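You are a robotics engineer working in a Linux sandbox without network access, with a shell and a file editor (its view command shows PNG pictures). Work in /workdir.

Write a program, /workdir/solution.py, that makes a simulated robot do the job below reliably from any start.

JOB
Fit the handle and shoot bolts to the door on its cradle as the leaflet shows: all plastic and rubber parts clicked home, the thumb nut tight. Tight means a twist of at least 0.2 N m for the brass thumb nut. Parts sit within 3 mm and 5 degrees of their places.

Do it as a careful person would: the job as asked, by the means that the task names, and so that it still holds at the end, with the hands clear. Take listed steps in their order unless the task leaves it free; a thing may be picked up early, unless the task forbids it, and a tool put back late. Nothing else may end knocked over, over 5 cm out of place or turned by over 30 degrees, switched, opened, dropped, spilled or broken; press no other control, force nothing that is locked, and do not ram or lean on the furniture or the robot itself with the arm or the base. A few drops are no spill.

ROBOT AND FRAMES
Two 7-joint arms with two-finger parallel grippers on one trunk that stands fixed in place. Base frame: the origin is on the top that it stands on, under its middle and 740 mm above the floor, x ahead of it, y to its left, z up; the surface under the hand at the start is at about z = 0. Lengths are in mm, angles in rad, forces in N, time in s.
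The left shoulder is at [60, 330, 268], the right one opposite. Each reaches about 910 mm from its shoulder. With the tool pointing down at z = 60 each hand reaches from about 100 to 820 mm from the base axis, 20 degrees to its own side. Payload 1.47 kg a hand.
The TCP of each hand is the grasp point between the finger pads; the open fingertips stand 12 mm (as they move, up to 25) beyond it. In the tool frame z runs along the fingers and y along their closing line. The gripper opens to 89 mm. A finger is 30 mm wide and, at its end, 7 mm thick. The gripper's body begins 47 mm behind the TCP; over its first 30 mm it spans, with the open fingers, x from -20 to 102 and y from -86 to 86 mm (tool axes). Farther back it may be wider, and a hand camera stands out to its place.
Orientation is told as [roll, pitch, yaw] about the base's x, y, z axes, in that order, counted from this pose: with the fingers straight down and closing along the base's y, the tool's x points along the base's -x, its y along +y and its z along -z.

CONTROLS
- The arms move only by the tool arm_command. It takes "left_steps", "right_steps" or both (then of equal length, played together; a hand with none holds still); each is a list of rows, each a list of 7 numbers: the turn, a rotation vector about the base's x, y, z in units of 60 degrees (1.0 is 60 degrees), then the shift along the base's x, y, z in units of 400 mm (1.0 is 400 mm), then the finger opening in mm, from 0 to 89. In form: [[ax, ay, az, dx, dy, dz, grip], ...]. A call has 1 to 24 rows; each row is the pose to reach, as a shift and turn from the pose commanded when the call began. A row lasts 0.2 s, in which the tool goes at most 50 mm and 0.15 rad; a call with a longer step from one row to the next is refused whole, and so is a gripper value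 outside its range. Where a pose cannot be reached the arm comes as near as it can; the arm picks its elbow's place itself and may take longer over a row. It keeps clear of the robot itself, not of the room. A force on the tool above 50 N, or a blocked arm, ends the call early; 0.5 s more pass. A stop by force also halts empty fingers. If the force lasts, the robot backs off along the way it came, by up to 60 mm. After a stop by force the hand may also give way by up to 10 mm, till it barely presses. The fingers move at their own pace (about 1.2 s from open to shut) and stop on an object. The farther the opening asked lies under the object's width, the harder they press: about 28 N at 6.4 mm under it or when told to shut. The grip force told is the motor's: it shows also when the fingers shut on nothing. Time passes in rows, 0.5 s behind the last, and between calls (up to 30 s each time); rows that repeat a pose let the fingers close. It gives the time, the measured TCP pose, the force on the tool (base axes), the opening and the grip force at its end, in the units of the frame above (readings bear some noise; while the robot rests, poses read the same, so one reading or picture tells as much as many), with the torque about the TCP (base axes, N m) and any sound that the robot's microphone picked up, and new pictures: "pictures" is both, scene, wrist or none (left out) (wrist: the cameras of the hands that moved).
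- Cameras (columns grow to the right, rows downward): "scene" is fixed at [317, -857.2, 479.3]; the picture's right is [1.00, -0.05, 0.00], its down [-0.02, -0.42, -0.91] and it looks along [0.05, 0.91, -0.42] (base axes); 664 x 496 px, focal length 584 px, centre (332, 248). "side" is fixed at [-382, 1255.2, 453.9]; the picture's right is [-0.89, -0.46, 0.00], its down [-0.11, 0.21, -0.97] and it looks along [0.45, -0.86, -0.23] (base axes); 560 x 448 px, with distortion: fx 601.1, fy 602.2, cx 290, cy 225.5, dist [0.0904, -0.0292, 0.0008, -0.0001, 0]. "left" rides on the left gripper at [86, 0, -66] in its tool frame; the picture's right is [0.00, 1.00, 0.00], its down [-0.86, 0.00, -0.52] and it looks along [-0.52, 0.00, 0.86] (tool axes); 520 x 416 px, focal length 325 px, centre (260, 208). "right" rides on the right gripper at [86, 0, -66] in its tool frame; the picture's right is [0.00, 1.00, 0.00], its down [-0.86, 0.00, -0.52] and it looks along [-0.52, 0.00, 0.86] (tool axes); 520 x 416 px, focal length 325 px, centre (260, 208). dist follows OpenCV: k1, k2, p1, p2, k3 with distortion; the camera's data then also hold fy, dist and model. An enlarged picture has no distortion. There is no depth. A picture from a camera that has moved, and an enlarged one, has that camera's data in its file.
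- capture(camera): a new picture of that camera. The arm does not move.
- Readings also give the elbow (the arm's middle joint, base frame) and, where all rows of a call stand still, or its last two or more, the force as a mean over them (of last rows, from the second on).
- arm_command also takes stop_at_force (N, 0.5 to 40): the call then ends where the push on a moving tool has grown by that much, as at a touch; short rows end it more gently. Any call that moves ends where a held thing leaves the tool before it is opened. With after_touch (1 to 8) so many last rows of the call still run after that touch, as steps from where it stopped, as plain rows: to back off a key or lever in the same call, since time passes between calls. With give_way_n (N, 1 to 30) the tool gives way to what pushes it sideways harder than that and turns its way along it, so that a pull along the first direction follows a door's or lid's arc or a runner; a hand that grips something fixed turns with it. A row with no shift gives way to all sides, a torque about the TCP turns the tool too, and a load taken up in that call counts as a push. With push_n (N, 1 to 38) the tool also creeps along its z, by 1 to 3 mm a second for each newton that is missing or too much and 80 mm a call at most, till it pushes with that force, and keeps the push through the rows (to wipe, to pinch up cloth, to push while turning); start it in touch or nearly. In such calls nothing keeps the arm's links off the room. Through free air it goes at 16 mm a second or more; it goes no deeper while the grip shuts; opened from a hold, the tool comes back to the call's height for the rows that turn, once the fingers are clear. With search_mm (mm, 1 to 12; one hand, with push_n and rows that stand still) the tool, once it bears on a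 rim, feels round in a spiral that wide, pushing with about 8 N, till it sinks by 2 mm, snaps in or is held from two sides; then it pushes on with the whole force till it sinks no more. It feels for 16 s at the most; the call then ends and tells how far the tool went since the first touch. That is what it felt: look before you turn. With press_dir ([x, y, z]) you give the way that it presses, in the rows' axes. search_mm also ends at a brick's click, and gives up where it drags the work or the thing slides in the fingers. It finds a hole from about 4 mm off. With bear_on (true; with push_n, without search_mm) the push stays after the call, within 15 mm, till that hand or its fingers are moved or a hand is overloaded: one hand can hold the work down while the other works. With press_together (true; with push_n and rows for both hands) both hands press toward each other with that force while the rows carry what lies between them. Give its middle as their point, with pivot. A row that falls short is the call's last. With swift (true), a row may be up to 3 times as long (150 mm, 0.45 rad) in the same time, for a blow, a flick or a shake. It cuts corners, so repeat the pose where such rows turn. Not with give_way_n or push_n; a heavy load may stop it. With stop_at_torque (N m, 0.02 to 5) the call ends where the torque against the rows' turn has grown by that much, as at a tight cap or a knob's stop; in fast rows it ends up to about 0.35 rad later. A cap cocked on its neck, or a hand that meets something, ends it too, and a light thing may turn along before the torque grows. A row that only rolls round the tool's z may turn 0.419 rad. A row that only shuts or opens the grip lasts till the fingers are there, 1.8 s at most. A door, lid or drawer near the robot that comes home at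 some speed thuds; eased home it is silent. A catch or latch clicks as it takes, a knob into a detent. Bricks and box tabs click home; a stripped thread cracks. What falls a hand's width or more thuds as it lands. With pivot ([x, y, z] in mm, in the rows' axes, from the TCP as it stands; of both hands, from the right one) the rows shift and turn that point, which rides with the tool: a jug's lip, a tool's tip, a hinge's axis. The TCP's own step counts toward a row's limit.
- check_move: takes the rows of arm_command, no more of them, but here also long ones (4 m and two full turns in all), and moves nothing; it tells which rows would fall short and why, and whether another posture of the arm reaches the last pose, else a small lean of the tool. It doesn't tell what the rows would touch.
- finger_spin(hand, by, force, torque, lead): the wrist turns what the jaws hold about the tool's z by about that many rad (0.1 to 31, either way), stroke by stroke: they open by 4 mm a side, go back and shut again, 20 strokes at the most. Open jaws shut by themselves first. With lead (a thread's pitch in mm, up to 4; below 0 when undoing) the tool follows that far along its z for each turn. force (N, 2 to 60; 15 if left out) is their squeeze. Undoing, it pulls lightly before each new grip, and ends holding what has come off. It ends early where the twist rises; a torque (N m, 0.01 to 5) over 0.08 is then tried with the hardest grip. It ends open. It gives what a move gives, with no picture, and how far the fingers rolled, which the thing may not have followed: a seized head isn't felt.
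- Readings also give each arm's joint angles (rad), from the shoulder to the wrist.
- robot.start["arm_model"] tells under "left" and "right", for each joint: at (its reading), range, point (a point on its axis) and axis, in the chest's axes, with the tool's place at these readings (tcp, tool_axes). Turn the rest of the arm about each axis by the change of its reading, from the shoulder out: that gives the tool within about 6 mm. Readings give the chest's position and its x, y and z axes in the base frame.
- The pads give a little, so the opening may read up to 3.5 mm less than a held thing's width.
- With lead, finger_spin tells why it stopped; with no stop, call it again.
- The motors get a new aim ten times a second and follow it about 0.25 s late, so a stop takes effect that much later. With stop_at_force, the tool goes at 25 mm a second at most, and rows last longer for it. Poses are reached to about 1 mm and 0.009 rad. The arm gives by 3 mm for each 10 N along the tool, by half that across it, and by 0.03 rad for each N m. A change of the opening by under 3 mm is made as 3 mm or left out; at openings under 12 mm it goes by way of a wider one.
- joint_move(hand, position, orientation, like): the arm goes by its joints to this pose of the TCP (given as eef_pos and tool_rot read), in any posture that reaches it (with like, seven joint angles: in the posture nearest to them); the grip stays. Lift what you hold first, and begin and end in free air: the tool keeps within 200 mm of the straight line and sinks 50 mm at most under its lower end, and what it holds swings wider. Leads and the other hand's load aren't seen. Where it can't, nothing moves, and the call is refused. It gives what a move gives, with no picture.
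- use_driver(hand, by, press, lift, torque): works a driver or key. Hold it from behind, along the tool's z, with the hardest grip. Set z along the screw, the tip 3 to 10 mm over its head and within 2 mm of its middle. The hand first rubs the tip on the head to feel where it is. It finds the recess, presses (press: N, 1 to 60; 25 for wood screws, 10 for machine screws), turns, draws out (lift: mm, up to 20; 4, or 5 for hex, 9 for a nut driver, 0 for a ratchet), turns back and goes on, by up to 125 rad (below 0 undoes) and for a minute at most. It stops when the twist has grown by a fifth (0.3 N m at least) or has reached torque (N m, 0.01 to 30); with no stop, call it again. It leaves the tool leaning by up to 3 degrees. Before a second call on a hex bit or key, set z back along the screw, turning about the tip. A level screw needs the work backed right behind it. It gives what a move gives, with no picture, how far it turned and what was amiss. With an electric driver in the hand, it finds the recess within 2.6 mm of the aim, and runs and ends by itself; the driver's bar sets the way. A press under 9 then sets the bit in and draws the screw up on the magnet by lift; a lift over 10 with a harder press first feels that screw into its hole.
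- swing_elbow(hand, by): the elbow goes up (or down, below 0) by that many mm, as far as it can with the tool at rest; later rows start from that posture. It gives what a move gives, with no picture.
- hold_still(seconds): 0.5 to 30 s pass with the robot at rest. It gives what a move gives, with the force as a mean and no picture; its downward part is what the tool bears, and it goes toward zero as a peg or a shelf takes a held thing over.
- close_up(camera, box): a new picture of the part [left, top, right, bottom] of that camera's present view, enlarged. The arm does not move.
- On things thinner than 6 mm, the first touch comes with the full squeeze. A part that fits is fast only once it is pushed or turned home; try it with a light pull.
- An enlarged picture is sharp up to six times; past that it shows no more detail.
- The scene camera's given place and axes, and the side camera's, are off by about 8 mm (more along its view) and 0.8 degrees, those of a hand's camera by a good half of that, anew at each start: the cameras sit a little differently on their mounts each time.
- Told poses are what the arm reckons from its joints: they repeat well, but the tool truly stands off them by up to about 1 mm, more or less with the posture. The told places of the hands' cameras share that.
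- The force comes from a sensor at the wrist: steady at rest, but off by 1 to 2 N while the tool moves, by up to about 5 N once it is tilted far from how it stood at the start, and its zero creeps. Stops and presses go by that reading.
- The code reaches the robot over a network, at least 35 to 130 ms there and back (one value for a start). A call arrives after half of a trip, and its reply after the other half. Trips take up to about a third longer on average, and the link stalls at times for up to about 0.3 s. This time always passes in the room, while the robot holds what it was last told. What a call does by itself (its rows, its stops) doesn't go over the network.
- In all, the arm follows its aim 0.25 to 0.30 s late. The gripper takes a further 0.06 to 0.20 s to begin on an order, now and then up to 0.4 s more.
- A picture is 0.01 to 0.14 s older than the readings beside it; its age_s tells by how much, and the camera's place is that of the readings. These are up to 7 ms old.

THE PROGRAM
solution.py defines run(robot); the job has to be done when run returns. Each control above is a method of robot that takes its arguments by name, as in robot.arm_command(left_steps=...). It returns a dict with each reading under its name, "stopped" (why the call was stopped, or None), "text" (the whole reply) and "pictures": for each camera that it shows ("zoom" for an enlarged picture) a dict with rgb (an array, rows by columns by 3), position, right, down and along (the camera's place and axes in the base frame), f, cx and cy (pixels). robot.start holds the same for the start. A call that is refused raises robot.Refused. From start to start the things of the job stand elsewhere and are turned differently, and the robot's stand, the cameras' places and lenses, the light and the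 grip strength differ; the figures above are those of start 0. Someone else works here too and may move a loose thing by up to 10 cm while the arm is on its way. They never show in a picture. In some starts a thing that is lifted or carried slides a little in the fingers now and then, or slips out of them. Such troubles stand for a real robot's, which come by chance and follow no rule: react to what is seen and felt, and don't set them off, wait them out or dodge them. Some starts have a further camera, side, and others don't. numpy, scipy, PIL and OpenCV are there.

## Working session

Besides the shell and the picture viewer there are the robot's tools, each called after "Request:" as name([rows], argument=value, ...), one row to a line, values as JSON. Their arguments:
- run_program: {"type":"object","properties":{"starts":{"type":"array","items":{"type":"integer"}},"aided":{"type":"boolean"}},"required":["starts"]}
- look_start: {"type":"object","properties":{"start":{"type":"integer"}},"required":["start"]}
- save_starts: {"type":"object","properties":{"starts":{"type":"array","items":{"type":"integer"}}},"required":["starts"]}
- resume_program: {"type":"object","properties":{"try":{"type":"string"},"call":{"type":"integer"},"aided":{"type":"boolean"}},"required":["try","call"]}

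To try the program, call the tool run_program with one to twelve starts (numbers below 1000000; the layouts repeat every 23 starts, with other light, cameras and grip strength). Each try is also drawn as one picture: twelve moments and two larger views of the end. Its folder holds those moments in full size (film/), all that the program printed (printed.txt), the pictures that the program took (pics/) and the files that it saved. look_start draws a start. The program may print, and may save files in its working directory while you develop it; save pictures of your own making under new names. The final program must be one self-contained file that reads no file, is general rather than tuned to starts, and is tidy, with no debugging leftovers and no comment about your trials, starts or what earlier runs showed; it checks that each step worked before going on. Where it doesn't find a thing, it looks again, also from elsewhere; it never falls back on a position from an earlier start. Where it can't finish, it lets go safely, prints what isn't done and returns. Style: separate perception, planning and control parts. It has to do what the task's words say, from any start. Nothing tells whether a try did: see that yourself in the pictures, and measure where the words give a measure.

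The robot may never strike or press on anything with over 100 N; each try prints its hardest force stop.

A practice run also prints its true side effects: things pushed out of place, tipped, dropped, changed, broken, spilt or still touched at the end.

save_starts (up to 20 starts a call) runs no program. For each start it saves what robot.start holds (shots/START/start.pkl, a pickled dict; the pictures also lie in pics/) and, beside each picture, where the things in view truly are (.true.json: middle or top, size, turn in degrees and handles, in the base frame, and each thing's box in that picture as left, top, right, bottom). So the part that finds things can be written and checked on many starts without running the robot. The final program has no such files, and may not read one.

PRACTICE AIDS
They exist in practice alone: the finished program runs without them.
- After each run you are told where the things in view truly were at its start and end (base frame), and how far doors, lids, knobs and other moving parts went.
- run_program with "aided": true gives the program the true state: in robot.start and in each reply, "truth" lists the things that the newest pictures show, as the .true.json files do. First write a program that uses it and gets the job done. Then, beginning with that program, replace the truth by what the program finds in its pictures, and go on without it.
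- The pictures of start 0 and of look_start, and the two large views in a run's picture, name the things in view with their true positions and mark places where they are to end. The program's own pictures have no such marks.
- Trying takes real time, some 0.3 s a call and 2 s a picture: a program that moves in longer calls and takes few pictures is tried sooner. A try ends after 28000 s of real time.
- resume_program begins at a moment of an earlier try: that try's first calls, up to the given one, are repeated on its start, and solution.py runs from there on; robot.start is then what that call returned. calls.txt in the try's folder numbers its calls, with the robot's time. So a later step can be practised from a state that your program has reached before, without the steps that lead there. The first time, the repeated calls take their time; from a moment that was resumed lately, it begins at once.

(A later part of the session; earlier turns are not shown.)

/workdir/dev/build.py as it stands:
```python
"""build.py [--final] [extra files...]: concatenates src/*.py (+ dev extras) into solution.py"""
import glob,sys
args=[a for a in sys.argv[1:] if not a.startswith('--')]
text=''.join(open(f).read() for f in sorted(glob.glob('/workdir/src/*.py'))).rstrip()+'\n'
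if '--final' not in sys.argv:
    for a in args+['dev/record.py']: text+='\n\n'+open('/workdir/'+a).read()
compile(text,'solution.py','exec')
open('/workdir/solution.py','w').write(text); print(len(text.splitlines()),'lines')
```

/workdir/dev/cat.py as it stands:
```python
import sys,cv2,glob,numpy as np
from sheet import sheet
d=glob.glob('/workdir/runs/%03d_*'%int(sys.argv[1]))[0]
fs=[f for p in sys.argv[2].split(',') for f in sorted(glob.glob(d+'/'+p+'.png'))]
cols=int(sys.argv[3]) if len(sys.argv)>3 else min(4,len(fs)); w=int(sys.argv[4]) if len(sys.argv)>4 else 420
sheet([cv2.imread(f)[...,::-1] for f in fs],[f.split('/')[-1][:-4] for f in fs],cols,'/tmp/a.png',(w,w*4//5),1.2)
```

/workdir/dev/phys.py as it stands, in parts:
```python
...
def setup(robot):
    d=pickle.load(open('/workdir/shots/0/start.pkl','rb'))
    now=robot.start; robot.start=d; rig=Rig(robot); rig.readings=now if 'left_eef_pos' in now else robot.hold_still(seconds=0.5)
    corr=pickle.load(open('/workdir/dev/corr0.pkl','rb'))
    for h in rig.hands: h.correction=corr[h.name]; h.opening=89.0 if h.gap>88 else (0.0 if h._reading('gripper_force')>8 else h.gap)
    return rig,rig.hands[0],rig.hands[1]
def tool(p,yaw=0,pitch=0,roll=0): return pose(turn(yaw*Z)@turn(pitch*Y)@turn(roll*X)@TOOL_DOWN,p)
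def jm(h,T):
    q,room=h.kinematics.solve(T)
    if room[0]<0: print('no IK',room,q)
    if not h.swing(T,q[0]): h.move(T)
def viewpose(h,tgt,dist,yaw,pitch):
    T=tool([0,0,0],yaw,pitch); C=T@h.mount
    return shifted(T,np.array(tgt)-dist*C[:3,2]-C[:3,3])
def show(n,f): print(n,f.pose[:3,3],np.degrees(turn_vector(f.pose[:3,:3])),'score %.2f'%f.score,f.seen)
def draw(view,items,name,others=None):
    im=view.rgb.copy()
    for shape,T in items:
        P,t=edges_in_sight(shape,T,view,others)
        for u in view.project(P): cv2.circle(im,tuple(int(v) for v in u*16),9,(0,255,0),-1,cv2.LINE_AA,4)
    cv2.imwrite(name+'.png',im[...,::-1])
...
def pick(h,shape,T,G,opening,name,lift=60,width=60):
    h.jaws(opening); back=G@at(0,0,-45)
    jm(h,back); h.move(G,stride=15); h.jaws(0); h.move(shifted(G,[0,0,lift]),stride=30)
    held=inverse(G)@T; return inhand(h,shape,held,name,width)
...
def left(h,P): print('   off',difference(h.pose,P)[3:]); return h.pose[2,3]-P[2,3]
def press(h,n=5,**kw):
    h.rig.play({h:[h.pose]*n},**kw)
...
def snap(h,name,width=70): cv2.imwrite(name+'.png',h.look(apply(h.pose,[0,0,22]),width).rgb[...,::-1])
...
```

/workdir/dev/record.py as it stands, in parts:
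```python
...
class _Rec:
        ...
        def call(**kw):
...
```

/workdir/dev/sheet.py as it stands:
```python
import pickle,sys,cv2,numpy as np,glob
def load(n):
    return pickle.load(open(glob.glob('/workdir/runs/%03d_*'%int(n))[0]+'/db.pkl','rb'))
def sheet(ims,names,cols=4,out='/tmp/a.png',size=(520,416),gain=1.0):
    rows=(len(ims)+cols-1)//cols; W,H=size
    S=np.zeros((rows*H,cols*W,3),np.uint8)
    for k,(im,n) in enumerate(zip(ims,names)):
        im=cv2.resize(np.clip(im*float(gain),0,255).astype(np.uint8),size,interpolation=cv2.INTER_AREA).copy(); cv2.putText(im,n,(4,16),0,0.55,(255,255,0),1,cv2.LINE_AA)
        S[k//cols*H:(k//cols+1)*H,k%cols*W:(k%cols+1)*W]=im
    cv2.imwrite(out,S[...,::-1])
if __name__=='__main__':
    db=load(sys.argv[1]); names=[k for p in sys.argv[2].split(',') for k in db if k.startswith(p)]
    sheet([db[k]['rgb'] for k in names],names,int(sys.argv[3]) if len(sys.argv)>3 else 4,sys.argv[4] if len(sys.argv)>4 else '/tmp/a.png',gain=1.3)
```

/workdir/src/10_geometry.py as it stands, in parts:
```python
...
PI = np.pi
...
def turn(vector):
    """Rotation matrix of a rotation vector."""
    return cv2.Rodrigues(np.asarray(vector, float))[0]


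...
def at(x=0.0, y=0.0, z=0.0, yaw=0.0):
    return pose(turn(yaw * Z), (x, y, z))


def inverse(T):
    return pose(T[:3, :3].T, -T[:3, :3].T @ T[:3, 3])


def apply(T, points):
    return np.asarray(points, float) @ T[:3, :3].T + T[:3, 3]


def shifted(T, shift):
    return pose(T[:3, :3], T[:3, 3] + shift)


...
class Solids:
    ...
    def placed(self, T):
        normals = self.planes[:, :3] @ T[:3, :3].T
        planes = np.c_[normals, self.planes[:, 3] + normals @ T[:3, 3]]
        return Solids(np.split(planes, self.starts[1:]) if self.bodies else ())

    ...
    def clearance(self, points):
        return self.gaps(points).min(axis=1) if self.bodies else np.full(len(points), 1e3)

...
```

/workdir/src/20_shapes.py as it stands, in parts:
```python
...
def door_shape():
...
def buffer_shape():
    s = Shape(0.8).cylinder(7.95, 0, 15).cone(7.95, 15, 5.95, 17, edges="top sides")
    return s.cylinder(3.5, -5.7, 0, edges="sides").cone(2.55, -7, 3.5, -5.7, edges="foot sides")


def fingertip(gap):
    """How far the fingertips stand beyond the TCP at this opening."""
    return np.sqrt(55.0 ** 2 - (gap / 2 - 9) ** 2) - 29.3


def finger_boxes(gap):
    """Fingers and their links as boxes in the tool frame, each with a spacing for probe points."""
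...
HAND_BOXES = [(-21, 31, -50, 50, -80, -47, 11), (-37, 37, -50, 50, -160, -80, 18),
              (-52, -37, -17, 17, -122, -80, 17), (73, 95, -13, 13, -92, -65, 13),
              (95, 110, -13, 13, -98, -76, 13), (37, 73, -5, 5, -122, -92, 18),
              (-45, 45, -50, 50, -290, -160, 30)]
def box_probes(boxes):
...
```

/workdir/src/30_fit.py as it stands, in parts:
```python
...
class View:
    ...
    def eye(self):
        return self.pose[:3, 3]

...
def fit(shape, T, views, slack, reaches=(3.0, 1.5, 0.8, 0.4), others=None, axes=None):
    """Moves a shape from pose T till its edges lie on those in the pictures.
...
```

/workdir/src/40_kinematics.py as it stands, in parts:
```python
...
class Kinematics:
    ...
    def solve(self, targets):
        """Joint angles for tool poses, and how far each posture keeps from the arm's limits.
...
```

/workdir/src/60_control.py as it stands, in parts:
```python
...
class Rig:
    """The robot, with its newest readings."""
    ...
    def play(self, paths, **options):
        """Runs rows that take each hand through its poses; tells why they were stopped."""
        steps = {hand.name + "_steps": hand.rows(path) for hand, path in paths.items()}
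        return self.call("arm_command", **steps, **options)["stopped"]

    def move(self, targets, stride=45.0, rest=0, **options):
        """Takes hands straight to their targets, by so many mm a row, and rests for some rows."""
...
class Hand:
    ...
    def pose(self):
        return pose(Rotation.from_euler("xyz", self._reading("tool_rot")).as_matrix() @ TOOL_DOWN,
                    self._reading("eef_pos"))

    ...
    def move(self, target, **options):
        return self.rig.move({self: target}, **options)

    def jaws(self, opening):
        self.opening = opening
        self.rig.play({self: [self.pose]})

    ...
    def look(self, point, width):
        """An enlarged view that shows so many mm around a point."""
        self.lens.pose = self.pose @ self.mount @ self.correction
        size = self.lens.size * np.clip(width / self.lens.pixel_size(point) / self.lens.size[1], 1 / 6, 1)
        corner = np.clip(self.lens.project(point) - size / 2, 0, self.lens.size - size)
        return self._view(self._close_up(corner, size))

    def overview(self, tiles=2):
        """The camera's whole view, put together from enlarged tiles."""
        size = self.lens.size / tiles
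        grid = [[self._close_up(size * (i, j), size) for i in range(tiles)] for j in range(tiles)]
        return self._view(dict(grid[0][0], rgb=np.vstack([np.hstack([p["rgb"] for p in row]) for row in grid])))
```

View /tmp/a.png

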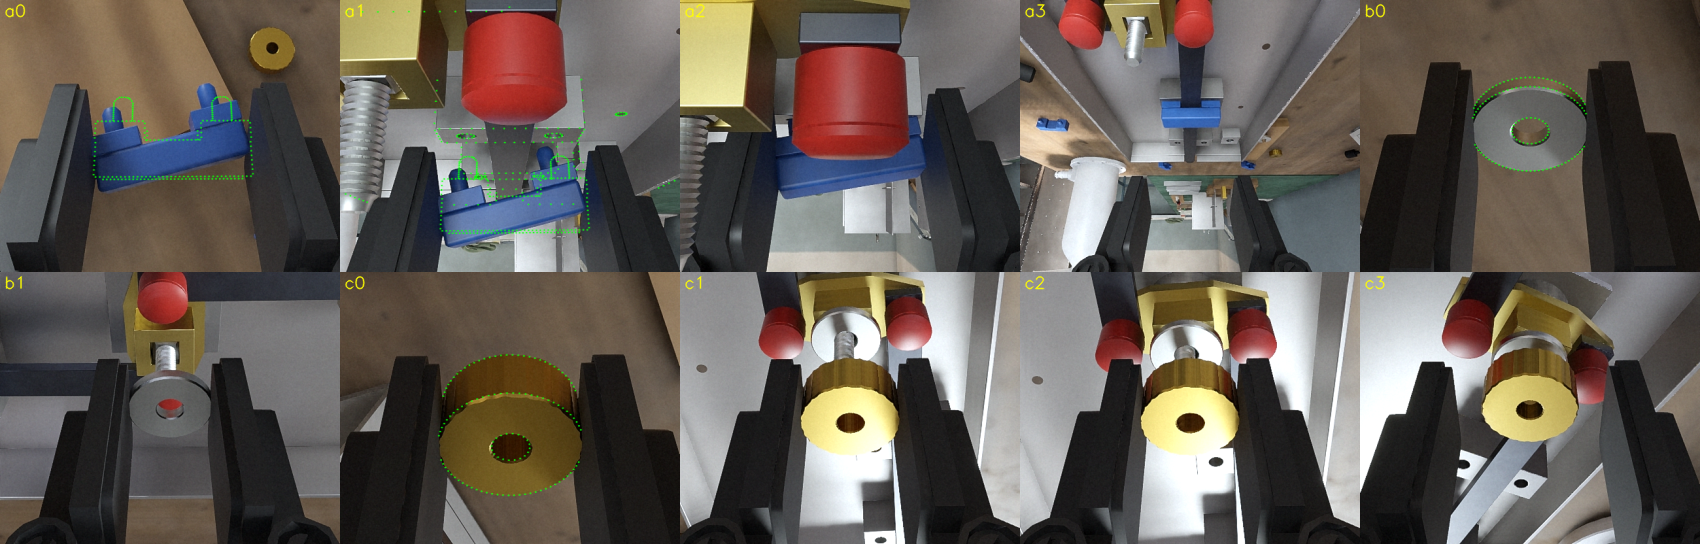

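```bash
cd /workdir && cat > dev/p6.py <<'E'
def lie(x,y,z,yaw): return at(x,y,z,yaw)@pose(turn(PI/2*X))
def run(robot):
    rig,L,R=setup(robot); R.opening=R.gap
    D=at(274.4,125,52)
    print(R.joints)
    for i in range(2):
        r=rig.call('finger_spin',hand='right',by=31,force=20,torque=0.3,lead=1); print(r['text'][-420:]); print(r['right_wrist_torque'],R.joints); snap(R,'a%d'%i)
        if r['fingers rolled']<30: break
    R.opening=R.gap; P=R.pose; R.jaws(0)
    for a in(0.1,0.1,0.1):
        rig.play({R:[R.pose@at(yaw=a/2),R.pose@at(yaw=a),R.pose@at(yaw=a)]},stop_at_torque=0.5); print(rig.readings['right_wrist_torque'])
    R.jaws(40); R.move(shifted(R.pose,[0,0,70]))
    S=buffer_shape(); c=np.array([116,16,8.]); vs=[]
    for yaw,pitch in((1.0,.35),(2.0,0)): jm(R,viewpose(R,c,200,yaw,pitch)); vs.append(R.look(c,60))
    f=fit(S,lie(*c,np.radians(50))@at(0,0,-5),vs,[.01,.01,.2,3,3,.3]); show('buffer',f); T=f.pose
    goal=D@at(46,-150,12); up=1 if T[2,1]>0 else -1; cands=[]
    for a in np.radians([45]):
      for flip in(1,-1):
        z=-(np.cos(a)*up*Y+np.sin(a)*Z); y=flip*X; g=pose(np.c_[np.cross(y,z),y,z],[0,0,10])
        side=np.sign((T@g)[2,0]); g=g@at(side*7,0,3-fingertip(16))
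        for s in(0,PI):
            P=goal@at(yaw=s+PI/2)@g; r=R.kinematics.solve([T@g,P])[1]
            cl=door_shape().solids.placed(D).clearance(apply(P,box_probes(finger_boxes(22)+HAND_BOXES))).min()
            cands.append((min(r.min(),.3)+min(cl,1),len(cands),g,s)); print(flip,s,r,cl)
    _,i,g,s=max(cands); print(i)
    held=pick(R,S,T,T@g,32,'b0',130,60)
    P=goal@at(yaw=s+PI/2)@inverse(held); jm(R,shifted(P,[0,0,40])); R.move(shifted(P,[0,0,14])); v=R.look(goal[:3,3],80)
    f=fit(door_shape(),D,[v],[.001,.001,.002,1,1,.2],others=S.solids.placed(R.pose@held),reaches=(1.5,.8,.4)); show('door',f); draw(v,[(door_shape(),f.pose),(S,R.pose@held)],'b1')
    R.move(shifted(P,[0,0,-1]),stride=3,stop_at_force=3)
    if left(R,P)>4: press(R,3,push_n=8,search_mm=3,press_dir=[0,0,-1]); left(R,P)
    snap(R,'b2'); R.jaws(24); R.move(shifted(P,[0,0,60])); snap(R,'b3',200)
    P=tool(apply(goal,[0,0,17+fingertip(0)]),0); jm(R,shifted(P,[0,0,40])); R.jaws(0)
    R.move(shifted(P,[0,0,6])); press(R,8,push_n=37,give_way_n=2); left(R,P); R.move(shifted(P,[0,0,70]))
E
python3 dev/build.py dev/phys.py dev/p6.py; tail -2 runs/016*/calls.txt
```

```text
822 lines
264 488.1 s finger_spin
265 488.1 s close_up
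```

Request:
resume_program(try="016_start0", call=264)

```text
start 0: the program ran to its end; ended at 605 s after 32 calls; force stops 1, the hardest at 81 N; side effects: none; picture: runs/017_start0/film.png
truly, at the start (base frame, mm): door handle middle [325.0, 511.0, 43.0], turned 21.0 degrees; loft door panel middle [448.0, 110.0, 13.0], turned -90.0 degrees; bolt crank middle [226.0, 416.0, 8.0], turned -103.0 degrees; shoot bolt middle [394.0, 435.0, 19.0], turned 0.0 degrees; shoot bolt middle [394.0, 389.0, 19.0], turned 0.0 degrees; spindle washer middle [394.0, -122.0, 23.0], turned -90.0 degrees; spindle bush middle [458.0, -162.0, 7.0], turned 166.0 degrees; push-on clip middle [297.0, -106.0, 20.0], turned 164.0 degrees; door buffer middle [116.0, 16.0, 8.0], turned 140.0 degrees; push-on clip middle [294.0, -357.0, 6.0], turned -27.0 degrees; door buffer middle [616.0, -235.0, 8.0], turned 57.0 degrees; bolt guide middle [224.0, -319.0, 7.0], turned -156.0 degrees; bolt guide middle [81.0, -98.0, 7.0], turned -98.0 degrees; bolt guide middle [424.0, -320.0, 7.0], turned -133.0 degrees; bolt guide middle [382.0, -269.0, 7.0], turned -118.0 degrees; brass thumb nut middle [457.0, -234.0, 7.0], turned 94.0 degrees
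truly, at the end (base frame, mm): door handle middle [260.0, 93.0, 55.0], turned -90.0 degrees; loft door panel middle [279.0, 125.0, 65.0], turned -90.0 degrees; bolt crank middle [260.0, 124.0, 74.0], turned -90.0 degrees; shoot bolt middle [240.0, 219.0, 72.0], turned 90.0 degrees; shoot bolt middle [279.0, 30.0, 72.0], turned -90.0 degrees; spindle washer middle [260.0, 125.0, 84.0], turned -162.0 degrees; spindle bush middle [260.0, 125.0, 60.0], turned -166.0 degrees; push-on clip middle [280.0, 125.0, 80.0], turned 106.0 degrees; door buffer middle [116.0, 16.0, 8.0], turned 140.0 degrees; push-on clip middle [240.0, 124.0, 80.0], turned -80.0 degrees; door buffer middle [616.0, -235.0, 8.0], turned 57.0 degrees; bolt guide middle [224.0, -319.0, 7.0], turned -156.0 degrees; bolt guide middle [81.0, -98.0, 7.0], turned -98.0 degrees; bolt guide middle [424.0, -320.0, 7.0], turned -133.0 degrees; bolt guide middle [280.0, 55.0, 73.0], turned 89.0 degrees; brass thumb nut middle [260.0, 125.0, 93.0], turned -82.0 degrees

END calls 32 sim 605.4 real 142 cpu 1
```

```bash
cd /workdir && cut -c1-330 runs/017*/out.txt | grep -v '^chest'| head -60; python3 dev/cat.py 17 'a*,b*' 5 340
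```

```text
[ 0.94  0.21  0.22  2.1  -0.06  0.82  2.28]
#1 t549.9 finge {'by': 31, 'force': 20, 'torque': 0.3, 'lead': 1} r 260.1,124.6,121.2 -0.017,-0.019,1.536 F0.5,0.2,0.1 g38.0/0  {'fingers rolled': 16.232, 'strokes': 6}
t: [-0.017, -0.019, 1.536]
right_force: [0.5, 0.2, 0.1]
right_mean force: [0.43, 0.26, 0.19]
right_wrist_torque: [-0.03, 0.08, 0.01]
right_finger_gap: 38.0
right_gripper_force: 0.1
right_joint angles: [0.956, 0.213, 0.209, 2.115, -0.073, 0.794, 2.817]
right_elbow: [116.1, -231.9, 543.8]
fingers rolled: 16.232
strokes: 6
[-0.03, 0.08, 0.01] [ 0.96  0.21  0.21  2.12 -0.07  0.79  2.82]
#3 t551.4 arm_c  r 260.2,124.5,121.2 -0.017,-0.019,1.536 F0.5,0.0,0.0 g24.8/28  
#4 t552.6 arm_c {'stop_at_torque': 0.5} r 260.6,124.6,121.2 -0.014,-0.019,1.441 F1.1,0.0,0.0 g24.8/28  
[0.01, -0.08, 0.03]
#5 t553.8 arm_c {'stop_at_torque': 0.5} r 260.3,124.6,121.2 -0.016,-0.019,1.342 F2.0,-0.1,0.2 g24.8/28  
[-0.02, -0.11, 0.01]
#6 t555.0 arm_c {'stop_at_torque': 0.5} r 260.3,124.5,121.2 -0.011,-0.024,1.238 F1.7,0.0,-0.1 g24.8/28  
[-0.11, -0.12, 0.04]
#7 t556.2 arm_c  r 259.9,124.5,121.1 -0.011,-0.024,1.238 F0.4,0.0,0.4 g40.0/0  
#8 t557.3 arm_c  r 260.5,123.7,190.8 -0.01,-0.026,1.237 F0.5,0.1,0.5 g40.0/0  
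#9 t564.7 joint  r 127.3,33.1,111.9 -0.004,0.351,0.999 F0.4,0.1,0.6 g40.0/0  
#11 t571.6 joint  r 122.6,1.1,112.5 0.003,0.0,2.002 F0.4,0.4,0.5 g40.0/0  
buffer [112.37  20.02   9.11] [83.45 38.56 38.84] score 0.82 440
1 0 [0.38 0.48] -4.060923265172221
1 3.141592653589793 [0.38 1.22] -0.5959309843201481
-1 0 [0.46 0.48] -4.060923265172221
-1 3.141592653589793 [0.46 0.32] -0.5959309843201481
3
#13 t573.0 arm_c  r 122.6,1.2,112.6 0.003,0.0,2.004 F0.3,0.3,0.7 g32.0/0  
#14 t576.0 joint  r 144.6,-15.3,62.5 -0.01,-0.759,2.452 F-17.1,-3.6,9.5 g32.0/0  
#15 t577.0 arm_c  r 145.4,-11.6,58.8 -0.075,-0.724,2.454 F0.0,0.1,0.1 g32.0/0 STOP 3 (right hand): the force on the tool passed its limit at 81 N (the readings are from after the stop) {'stops so far': '1, the hardest at 81 N'}
#16 t578.5 arm_c  r 145.5,-11.8,59.3 -0.068,-0.731,2.459 F0.2,0.5,1.0 g0.0/23  {'stops so far': '1, the hardest at 81 N'}
#17 t579.9 arm_c  r 128.1,5.8,160.8 0.005,-0.778,2.431 F0.4,0.0,-0.1 g0.0/22  {'stops so far': '1, the hardest at 81 N'}
inhand b0 [-0.    0.   -0.   -0.01 -0.   -0.  ] score 0.05 11
#19 t584.8 joint  r 341.1,-24.3,124.9 0.0,0.783,-0.002 F0.4,0.1,0.0 g0.0/23  {'stops so far': '1, the hardest at 81 N'}
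#20 t585.6 arm_c  r 340.2,-25.4,100.8 0.0,0.792,0.0 F-2.3,-2.2,5.3 g0.0/22  {'stops so far': '1, the hardest at 81 N'}
door [275.13 125.64  52.02] [-0.01  0.    0.02] score 0.71 57
#22 t586.8 arm_c {'stop_at_force': 3} r 340.2,-25.5,100.8 0.0,0.794,0.002 F-2.0,-0.8,2.1 g0.0/21 STOP 2 (right hand): F {'stops so far': '1, the hardest at 81 N'}
   off [-1.18 -0.5  15.69]
#23 t595.7 arm_c {'push_n': 8, 'search_mm': 3, 'press_dir': [0, 0, -1]} r 332.6,-30.4,93.0 0.0,0.789,-0.004 F-0.5,-0.4,0.4 g0.0/23 STOP 3 (right hand): it sank and bears again, or is held from two sides {'the right tool went since the first touch': [-7.9, -4.8, -7.7], 'stops so far': '1, the hardest at 81 N'}
   off [-8.78 -5.4   7.89]
#25 t597.2 arm_c  r 332.3,-28.8,93.4 0.009,0.787,0.002 F0.7,2.0,0.1 g23.6/0  {'stops so far': '1, the hardest at 81 N'}
#26 t598.2 arm_c  r 341.0,-26.5,145.7 -0.007,0.786,-0.003 F0.1,0.0,-0.1 g24.0/0  {'stops so far': '1, the hardest at 81 N'}
#28 t600.0 joint  r 319.7,-25.0,146.1 -0.002,-0.001,-0.004 F0.1,-0.3,0.0 g24.0/0  {'stops so far': '1, the hardest at 81 N'}
#29 t601.4 arm_c  r 319.9,-24.7,146.1 -0.002,-0.001,-0.004 F0.4,-0.3,-0.2 g0.0/23  {'stops so far': '1, the hardest at 81 N'}
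#30 t602.2 arm_c  r 321.2,-24.9,112.2 0.0,0.005,0.005 F0.2,0.3,0.4 g0.0/22  {'stops so far': '1, the hardest at 81 N'}
#31 t604.4 arm_c {'push_n': 37, 'give_way_n': 2} r 320.9,-24.6,88.7 0.005,-0.002,0.005 F-4.4,-4.9,32.9 g0.0/22  {'stops so far': '1, the hardest at 81 N'}
   off [  0.5    0.4  -17.26]
#32 t605.4 arm_c  r 315.5,-30.5,158.3 -0.01,0.005,-0.004 F0.1,-0.2,-0.2 g0.0/23  {'stops so far': '1, the hardest at 81 N'}
```

View /tmp/a.png

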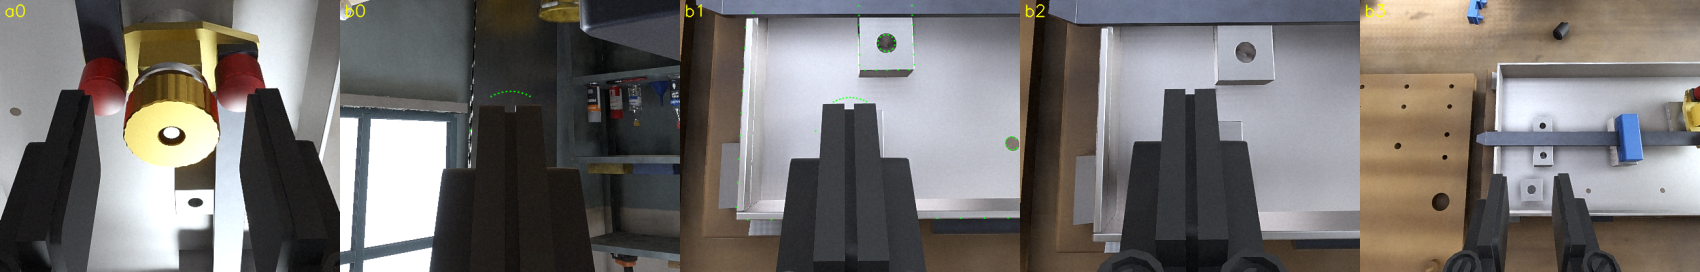

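```bash
cd /workdir && cat > dev/p6.py <<'E'
def run(robot):
    rig,L,R=setup(robot); R.opening=R.gap
    for i in range(3):
        r=rig.call('finger_spin',hand='right',by=31,force=20,torque=0.3,lead=1); print(r['stopped'],r['text'][-200:]); snap(R,'a%d'%i)
        if r['stopped']: break
    R.opening=R.gap; P=R.pose; R.jaws(0)
    for a in(0.04,0.04,0.04,0.1):
        rig.play({R:[R.pose@at(yaw=a/2),R.pose@at(yaw=a),R.pose@at(yaw=a)]},stop_at_torque=0.5); print(rig.readings['right_wrist_torque'])
    R.jaws(40); R.move(shifted(R.pose,[0,0,70]))
E
python3 dev/build.py dev/phys.py dev/p6.py
```

```text
798 lines
```

Request:
resume_program(try="017_start0", call=265)

```text
start 0: the program ran to its end; ended at 616 s after 9 calls; force stops 0; side effects: none; picture: runs/018_start0/film.png
truly, at the start (base frame, mm): door handle middle [325.0, 511.0, 43.0], turned 21.0 degrees; loft door panel middle [448.0, 110.0, 13.0], turned -90.0 degrees; bolt crank middle [226.0, 416.0, 8.0], turned -103.0 degrees; shoot bolt middle [394.0, 435.0, 19.0], turned 0.0 degrees; shoot bolt middle [394.0, 389.0, 19.0], turned 0.0 degrees; spindle washer middle [394.0, -122.0, 23.0], turned -90.0 degrees; spindle bush middle [458.0, -162.0, 7.0], turned 166.0 degrees; push-on clip middle [297.0, -106.0, 20.0], turned 164.0 degrees; door buffer middle [116.0, 16.0, 8.0], turned 140.0 degrees; push-on clip middle [294.0, -357.0, 6.0], turned -27.0 degrees; door buffer middle [616.0, -235.0, 8.0], turned 57.0 degrees; bolt guide middle [224.0, -319.0, 7.0], turned -156.0 degrees; bolt guide middle [81.0, -98.0, 7.0], turned -98.0 degrees; bolt guide middle [424.0, -320.0, 7.0], turned -133.0 degrees; bolt guide middle [382.0, -269.0, 7.0], turned -118.0 degrees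; brass thumb nut middle [457.0, -234.0, 7.0], turned 94.0 degrees
truly, at the end (base frame, mm): door handle middle [260.0, 93.0, 55.0], turned -90.0 degrees; loft door panel middle [279.0, 125.0, 65.0], turned -90.0 degrees; bolt crank middle [260.0, 125.0, 74.0], turned -90.0 degrees; shoot bolt middle [240.0, 219.0, 72.0], turned 90.0 degrees; shoot bolt middle [279.0, 30.0, 72.0], turned -90.0 degrees; spindle washer middle [260.0, 125.0, 83.0], turned -162.0 degrees; spindle bush middle [260.0, 125.0, 60.0], turned -166.0 degrees; push-on clip middle [280.0, 125.0, 80.0], turned 106.0 degrees; door buffer middle [116.0, 16.0, 8.0], turned 140.0 degrees; push-on clip middle [240.0, 125.0, 80.0], turned -81.0 degrees; door buffer middle [616.0, -235.0, 8.0], turned 57.0 degrees; bolt guide middle [224.0, -319.0, 7.0], turned -156.0 degrees; bolt guide middle [81.0, -98.0, 7.0], turned -98.0 degrees; bolt guide middle [424.0, -320.0, 7.0], turned -133.0 degrees; bolt guide middle [280.0, 55.0, 73.0], turned 89.0 degrees; brass thumb nut middle [260.0, 125.0, 91.0], turned 95.0 degrees

END calls 9 sim 615.9 real 101 cpu 0
```

```bash
cd /workdir && cut -c1-430 runs/018*/out.txt | grep -v '^chest'| head -40
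cat > dev/s1.py <<'E'
def run(robot):
    rig=Rig(robot); L,R=rig.hands
    def view(h,x,y,z):
        c=[]
        for yaw in np.radians(np.arange(-40,41,10)):
            T=tool([0,0,0],yaw,0.5); T=shifted(T,np.array([x,y,z])-(T@h.mount)[:3,3]); q,room=h.kinematics.solve(T)
            c.append((np.abs(q[0]-h.joints).max()+2*abs(yaw)+10*(room[0]<0.1),len(c),T))
        jm(h,min(c)[2]); h.overview()
    L.opening=R.opening=0; rig.play({L:[L.pose],R:[R.pose]})
    view(L,330,560,520); view(R,330,-60,520); view(R,330,-380,520); view(R,330,-700,520); view(L,330,240,520)
E
python3 dev/build.py dev/phys.py dev/s1.py
```

```text
#1 t606.9 finge {'by': 31, 'force': 20, 'torque': 0.3, 'lead': 1} r 260.3,124.3,120.4 -0.002,0.028,-2.309 F0.3,0.1,0.6 g37.6/0 the twist at the wrist rose to the torque asked for {'fingers rolled': 9.687, 'strokes': 6}
the twist at the wrist rose to the torque asked for  541.8]
fingers rolled: 9.687
strokes: 6
stopped: the twist at the wrist rose to the torque asked for
#3 t608.4 arm_c  r 260.3,124.3,120.4 -0.002,0.028,-2.309 F0.1,0.0,0.9 g24.4/28  
#4 t610.0 arm_c {'stop_at_torque': 0.5} r 260.4,124.3,120.5 -0.002,0.03,-2.339 F0.7,-0.2,0.4 g24.4/28  
[0.0, 0.03, 0.29]
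#5 t611.2 arm_c {'stop_at_torque': 0.5} r 260.4,124.4,120.4 -0.002,0.03,-2.375 F0.5,-0.2,0.0 g24.8/28  
[-0.01, 0.01, 0.29]
#6 t612.4 arm_c {'stop_at_torque': 0.5} r 260.5,124.3,120.4 -0.004,0.028,-2.419 F0.7,-0.1,0.6 g24.8/28  
[0.01, 0.08, 0.25]
#7 t613.6 arm_c {'stop_at_torque': 0.5} r 260.4,124.3,120.4 -0.004,0.028,-2.52 F0.3,-0.1,0.3 g24.8/28  
[-0.02, 0.02, 0.22]
#8 t614.9 arm_c  r 260.4,124.3,120.4 -0.004,0.028,-2.529 F-0.2,0.2,0.3 g40.0/0  
#9 t615.9 arm_c  r 259.9,124.2,190.4 -0.008,0.028,-2.531 F0.1,0.2,0.2 g40.0/0  
799 lines
```

Request:
run_program(starts=[1,6,7,16])

```text
start 1: the program ran to its end; ended at 28 s after 26 calls; force stops 0; side effects: none; picture: runs/019_start1/film.png
truly, at the start (base frame, mm): door handle middle [381.0, 114.0, 43.0], turned 117.0 degrees; loft door panel middle [445.0, -166.0, 13.0], turned -89.0 degrees; bolt crank middle [297.0, 222.0, 8.0], turned -99.0 degrees; shoot bolt middle [187.0, 131.0, 19.0], turned 20.0 degrees; shoot bolt middle [203.0, 88.0, 19.0], turned 20.0 degrees; spindle washer middle [410.0, -436.0, 23.0], turned -90.0 degrees; spindle bush middle [177.0, -627.0, 7.0], turned 162.0 degrees; push-on clip middle [502.0, -420.0, 6.0], turned 119.0 degrees; door buffer middle [104.0, -541.0, 8.0], turned 37.0 degrees; push-on clip middle [470.0, -384.0, 6.0], turned 123.0 degrees; door buffer middle [160.0, -541.0, 8.0], turned -117.0 degrees; bolt guide middle [143.0, -156.0, 7.0], turned 171.0 degrees; bolt guide middle [339.0, -395.0, 7.0], turned 78.0 degrees; bolt guide middle [168.0, -372.0, 7.0], turned -162.0 degrees; bolt guide middle [463.0, -571.0, 7.0], turned -167.0 degrees; brass thumb nut middle [529.0, -506.0, 7.0], turned 156.0 degrees
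truly, at the end (base frame, mm): door handle middle [381.0, 114.0, 43.0], turned 117.0 degrees; loft door panel middle [445.0, -166.0, 13.0], turned -89.0 degrees; bolt crank middle [297.0, 222.0, 8.0], turned -99.0 degrees; shoot bolt middle [187.0, 131.0, 19.0], turned 20.0 degrees; shoot bolt middle [203.0, 88.0, 19.0], turned 20.0 degrees; spindle washer middle [410.0, -436.0, 23.0], turned -90.0 degrees; spindle bush middle [177.0, -627.0, 7.0], turned 162.0 degrees; push-on clip middle [502.0, -420.0, 6.0], turned 119.0 degrees; door buffer middle [104.0, -541.0, 8.0], turned 37.0 degrees; push-on clip middle [470.0, -384.0, 6.0], turned 123.0 degrees; door buffer middle [160.0, -541.0, 8.0], turned -117.0 degrees; bolt guide middle [143.0, -156.0, 7.0], turned 171.0 degrees; bolt guide middle [339.0, -395.0, 7.0], turned 78.0 degrees; bolt guide middle [168.0, -372.0, 7.0], turned -162.0 degrees; bolt guide middle [463.0, -571.0, 7.0], turned -167.0 degrees; brass thumb nut middle [529.0, -506.0, 7.0], turned 156.0 degrees

END calls 26 sim 27.2 real 37 cpu 1

start 6: the program ran to its end; ended at 26 s after 26 calls; force stops 0; side effects: none; picture: runs/019_start6/film.png
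truly, at the start (base frame, mm): door handle middle [486.0, 272.0, 43.0], turned 116.0 degrees; loft door panel middle [449.0, 23.0, 13.0], turned -89.0 degrees; bolt crank middle [124.0, 235.0, 8.0], turned 40.0 degrees; shoot bolt middle [315.0, 317.0, 19.0], turned -4.0 degrees; shoot bolt middle [311.0, 272.0, 19.0], turned -4.0 degrees; spindle washer middle [393.0, -234.0, 23.0], turned -91.0 degrees; spindle bush middle [176.0, 51.0, 7.0], turned -125.0 degrees; push-on clip middle [237.0, 50.0, 18.0], turned -94.0 degrees; door buffer middle [491.0, -195.0, 8.0], turned -67.0 degrees; push-on clip middle [582.0, -336.0, 6.0], turned 1.0 degrees; door buffer middle [117.0, -173.0, 8.0], turned 110.0 degrees; bolt guide middle [364.0, -456.0, 7.0], turned 118.0 degrees; bolt guide middle [514.0, -341.0, 7.0], turned 56.0 degrees; bolt guide middle [175.0, -91.0, 10.0], turned 163.0 degrees; bolt guide middle [224.0, -452.0, 7.0], turned -160.0 degrees; brass thumb nut middle [279.0, -233.0, 21.0], turned 134.0 degrees
truly, at the end (base frame, mm): door handle middle [486.0, 272.0, 43.0], turned 116.0 degrees; loft door panel middle [449.0, 23.0, 13.0], turned -89.0 degrees; bolt crank middle [124.0, 235.0, 8.0], turned 40.0 degrees; shoot bolt middle [315.0, 317.0, 19.0], turned -4.0 degrees; shoot bolt middle [311.0, 272.0, 19.0], turned -4.0 degrees; spindle washer middle [393.0, -234.0, 23.0], turned -91.0 degrees; spindle bush middle [176.0, 51.0, 7.0], turned -125.0 degrees; push-on clip middle [237.0, 50.0, 18.0], turned -94.0 degrees; door buffer middle [491.0, -195.0, 8.0], turned -67.0 degrees; push-on clip middle [582.0, -336.0, 6.0], turned 1.0 degrees; door buffer middle [117.0, -173.0, 8.0], turned 110.0 degrees; bolt guide middle [364.0, -456.0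, 7.0], turned 118.0 degrees; bolt guide middle [514.0, -341.0, 7.0], turned 56.0 degrees; bolt guide middle [175.0, -91.0, 10.0], turned 163.0 degrees; bolt guide middle [224.0, -452.0, 7.0], turned -160.0 degrees; brass thumb nut middle [279.0, -233.0, 21.0], turned 134.0 degrees

END calls 26 sim 25.2 real 33 cpu 1

start 7: the program ran to its end; ended at 27 s after 26 calls; force stops 0; side effects: none; picture: runs/019_start7/film.png
truly, at the start (base frame, mm): door handle middle [503.0, 552.0, 43.0], turned 94.0 degrees; loft door panel middle [444.0, 142.0, 13.0], turned -89.0 degrees; bolt crank middle [608.0, 405.0, 8.0], turned -130.0 degrees; shoot bolt middle [333.0, 446.0, 19.0], turned 17.0 degrees; shoot bolt middle [347.0, 402.0, 19.0], turned 17.0 degrees; spindle washer middle [410.0, -136.0, 23.0], turned -90.0 degrees; spindle bush middle [266.0, -297.0, 7.0], turned 130.0 degrees; push-on clip middle [195.0, -297.0, 6.0], turned -156.0 degrees; door buffer middle [243.0, -362.0, 8.0], turned -139.0 degrees; push-on clip middle [478.0, -141.0, 6.0], turned 36.0 degrees; door buffer middle [244.0, -88.0, 12.0], turned 90.0 degrees; bolt guide middle [521.0, -193.0, 7.0], turned 112.0 degrees; bolt guide middle [411.0, -318.0, 7.0], turned -63.0 degrees; bolt guide middle [357.0, -119.0, 17.0], turned -13.0 degrees; bolt guide middle [100.0, -213.0, 7.0], turned -169.0 degrees; brass thumb nut middle [309.0, -246.0, 21.0], turned -122.0 degrees
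truly, at the end (base frame, mm): door handle middle [503.0, 552.0, 43.0], turned 94.0 degrees; loft door panel middle [444.0, 142.0, 13.0], turned -89.0 degrees; bolt crank middle [608.0, 405.0, 8.0], turned -130.0 degrees; shoot bolt middle [333.0, 446.0, 19.0], turned 17.0 degrees; shoot bolt middle [347.0, 402.0, 19.0], turned 17.0 degrees; spindle washer middle [410.0, -136.0, 23.0], turned -90.0 degrees; spindle bush middle [266.0, -297.0, 7.0], turned 130.0 degrees; push-on clip middle [195.0, -297.0, 6.0], turned -156.0 degrees; door buffer middle [243.0, -362.0, 8.0], turned -139.0 degrees; push-on clip middle [478.0, -141.0, 6.0], turned 36.0 degrees; door buffer middle [244.0, -88.0, 12.0], turned 90.0 degrees; bolt guide middle [521.0, -193.0, 7.0], turned 112.0 degrees; bolt guide middle [411.0, -318.0, 7.0], turned -63.0 degrees; bolt guide middle [357.0, -119.0, 17.0], turned -13.0 degrees; bolt guide middle [100.0, -213.0, 7.0], turned -169.0 degrees; brass thumb nut middle [309.0, -246.0, 21.0], turned -122.0 degrees

END calls 26 sim 25.8 real 37 cpu 1

start 16: the program ran to its end; ended at 27 s after 26 calls; force stops 0; side effects: none; picture: runs/019_start16/film.png
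truly, at the start (base frame, mm): door handle middle [458.0, -49.0, 43.0], turned -166.0 degrees; loft door panel middle [455.0, -366.0, 13.0], turned -90.0 degrees; bolt crank middle [172.0, -1.0, 8.0], turned -171.0 degrees; shoot bolt middle [286.0, -72.0, 19.0], turned -3.0 degrees; shoot bolt middle [283.0, -117.0, 19.0], turned -3.0 degrees; spindle washer middle [410.0, -636.0, 23.0], turned -90.0 degrees; spindle bush middle [252.0, -599.0, 9.0], turned 74.0 degrees; push-on clip middle [273.0, -314.0, 18.0], turned 89.0 degrees; door buffer middle [474.0, -762.0, 8.0], turned -130.0 degrees; push-on clip middle [96.0, -682.0, 6.0], turned -178.0 degrees; door buffer middle [191.0, -609.0, 11.0], turned 168.0 degrees; bolt guide middle [227.0, -823.0, 7.0], turned -140.0 degrees; bolt guide middle [148.0, -512.0, 7.0], turned 32.0 degrees; bolt guide middle [494.0, -662.0, 7.0], turned 130.0 degrees; bolt guide middle [42.0, -499.0, 7.0], turned -107.0 degrees; brass thumb nut middle [254.0, -731.0, 21.0], turned 43.0 degrees
truly, at the end (base frame, mm): door handle middle [458.0, -49.0, 43.0], turned -166.0 degrees; loft door panel middle [455.0, -366.0, 13.0], turned -90.0 degrees; bolt crank middle [172.0, -1.0, 8.0], turned -171.0 degrees; shoot bolt middle [286.0, -72.0, 19.0], turned -3.0 degrees; shoot bolt middle [283.0, -117.0, 19.0], turned -3.0 degrees; spindle washer middle [410.0, -636.0, 23.0], turned -90.0 degrees; spindle bush middle [252.0, -599.0, 9.0], turned 74.0 degrees; push-on clip middle [273.0, -314.0, 18.0], turned 89.0 degrees; door buffer middle [474.0, -762.0, 8.0], turned -130.0 degrees; push-on clip middle [96.0, -682.0, 6.0], turned -178.0 degrees; door buffer middle [191.0, -609.0, 11.0], turned 168.0 degrees; bolt guide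 middle [227.0, -823.0, 7.0], turned -140.0 degrees; bolt guide middle [148.0, -512.0, 7.0], turned 32.0 degrees; bolt guide middle [494.0, -662.0, 7.0], turned 130.0 degrees; bolt guide middle [42.0, -499.0, 7.0], turned -107.0 degrees; brass thumb nut middle [254.0, -731.0, 21.0], turned 43.0 degrees

END calls 26 sim 26.3 real 39 cpu 1
```

```bash
cd /workdir && cat >> dev/lib.py <<'E'
def readlog(run,start=None):
    d=glob.glob('/workdir/runs/%03d_start%s'%(run,'*' if start is None else start))[0]; out=[]
    with open(d+'/log.pkl','rb') as f:
        while True:
            try: n,kw,r=pickle.load(f)
            except EOFError: return out
            out.append((n,kw,r))
def unpack(r):
    return dict(r,pictures={k:dict(p,rgb=cv2.imdecode(p['rgb'],1)) for k,p in r['pictures'].items()})
class Replay:
    class Refused(Exception): pass
    class End(BaseException): pass
    def __init__(s,log): s.log=log; s.start=unpack(log[0][2]); s.n=0
    def __getattr__(s,name):
        def call(**kw):
            s.n+=1
            if s.n>=len(s.log): raise s.End('end of log')
            n,k,r=s.log[s.n]
            if n!=name: raise s.End('call %d: %s but log has %s'%(s.n,name,n))
            if isinstance(r,str): raise s.Refused(r)
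            return unpack(r)
        return call
def survey(run,start):
    log=readlog(run,start); rp=Replay(log); rig=Rig(rp); out=[]
    while rp.n+1<len(log):
        n,kw,r=log[rp.n+1]
        if n=='close_up':
            h=rig.hands[kw['camera']=='right']; v=h.overview(); v.hand=h; out.append(v)
        else:
            try: rig.call(n)
            except rp.Refused: pass
    return rig,out
E
cd dev && python3 - <<'E'
from lib import *
ims=[];names=[]
for s in (7,16):
    rig,V=survey(19,s)
    for i in (0,4,1,2,3): ims.append(V[i].rgb); names.append('%d %s'%(s,V[i].eye.round()))
sheet(ims,names,5,size=(400,320),gain=1.15)
E
```

```text
(no output)
```

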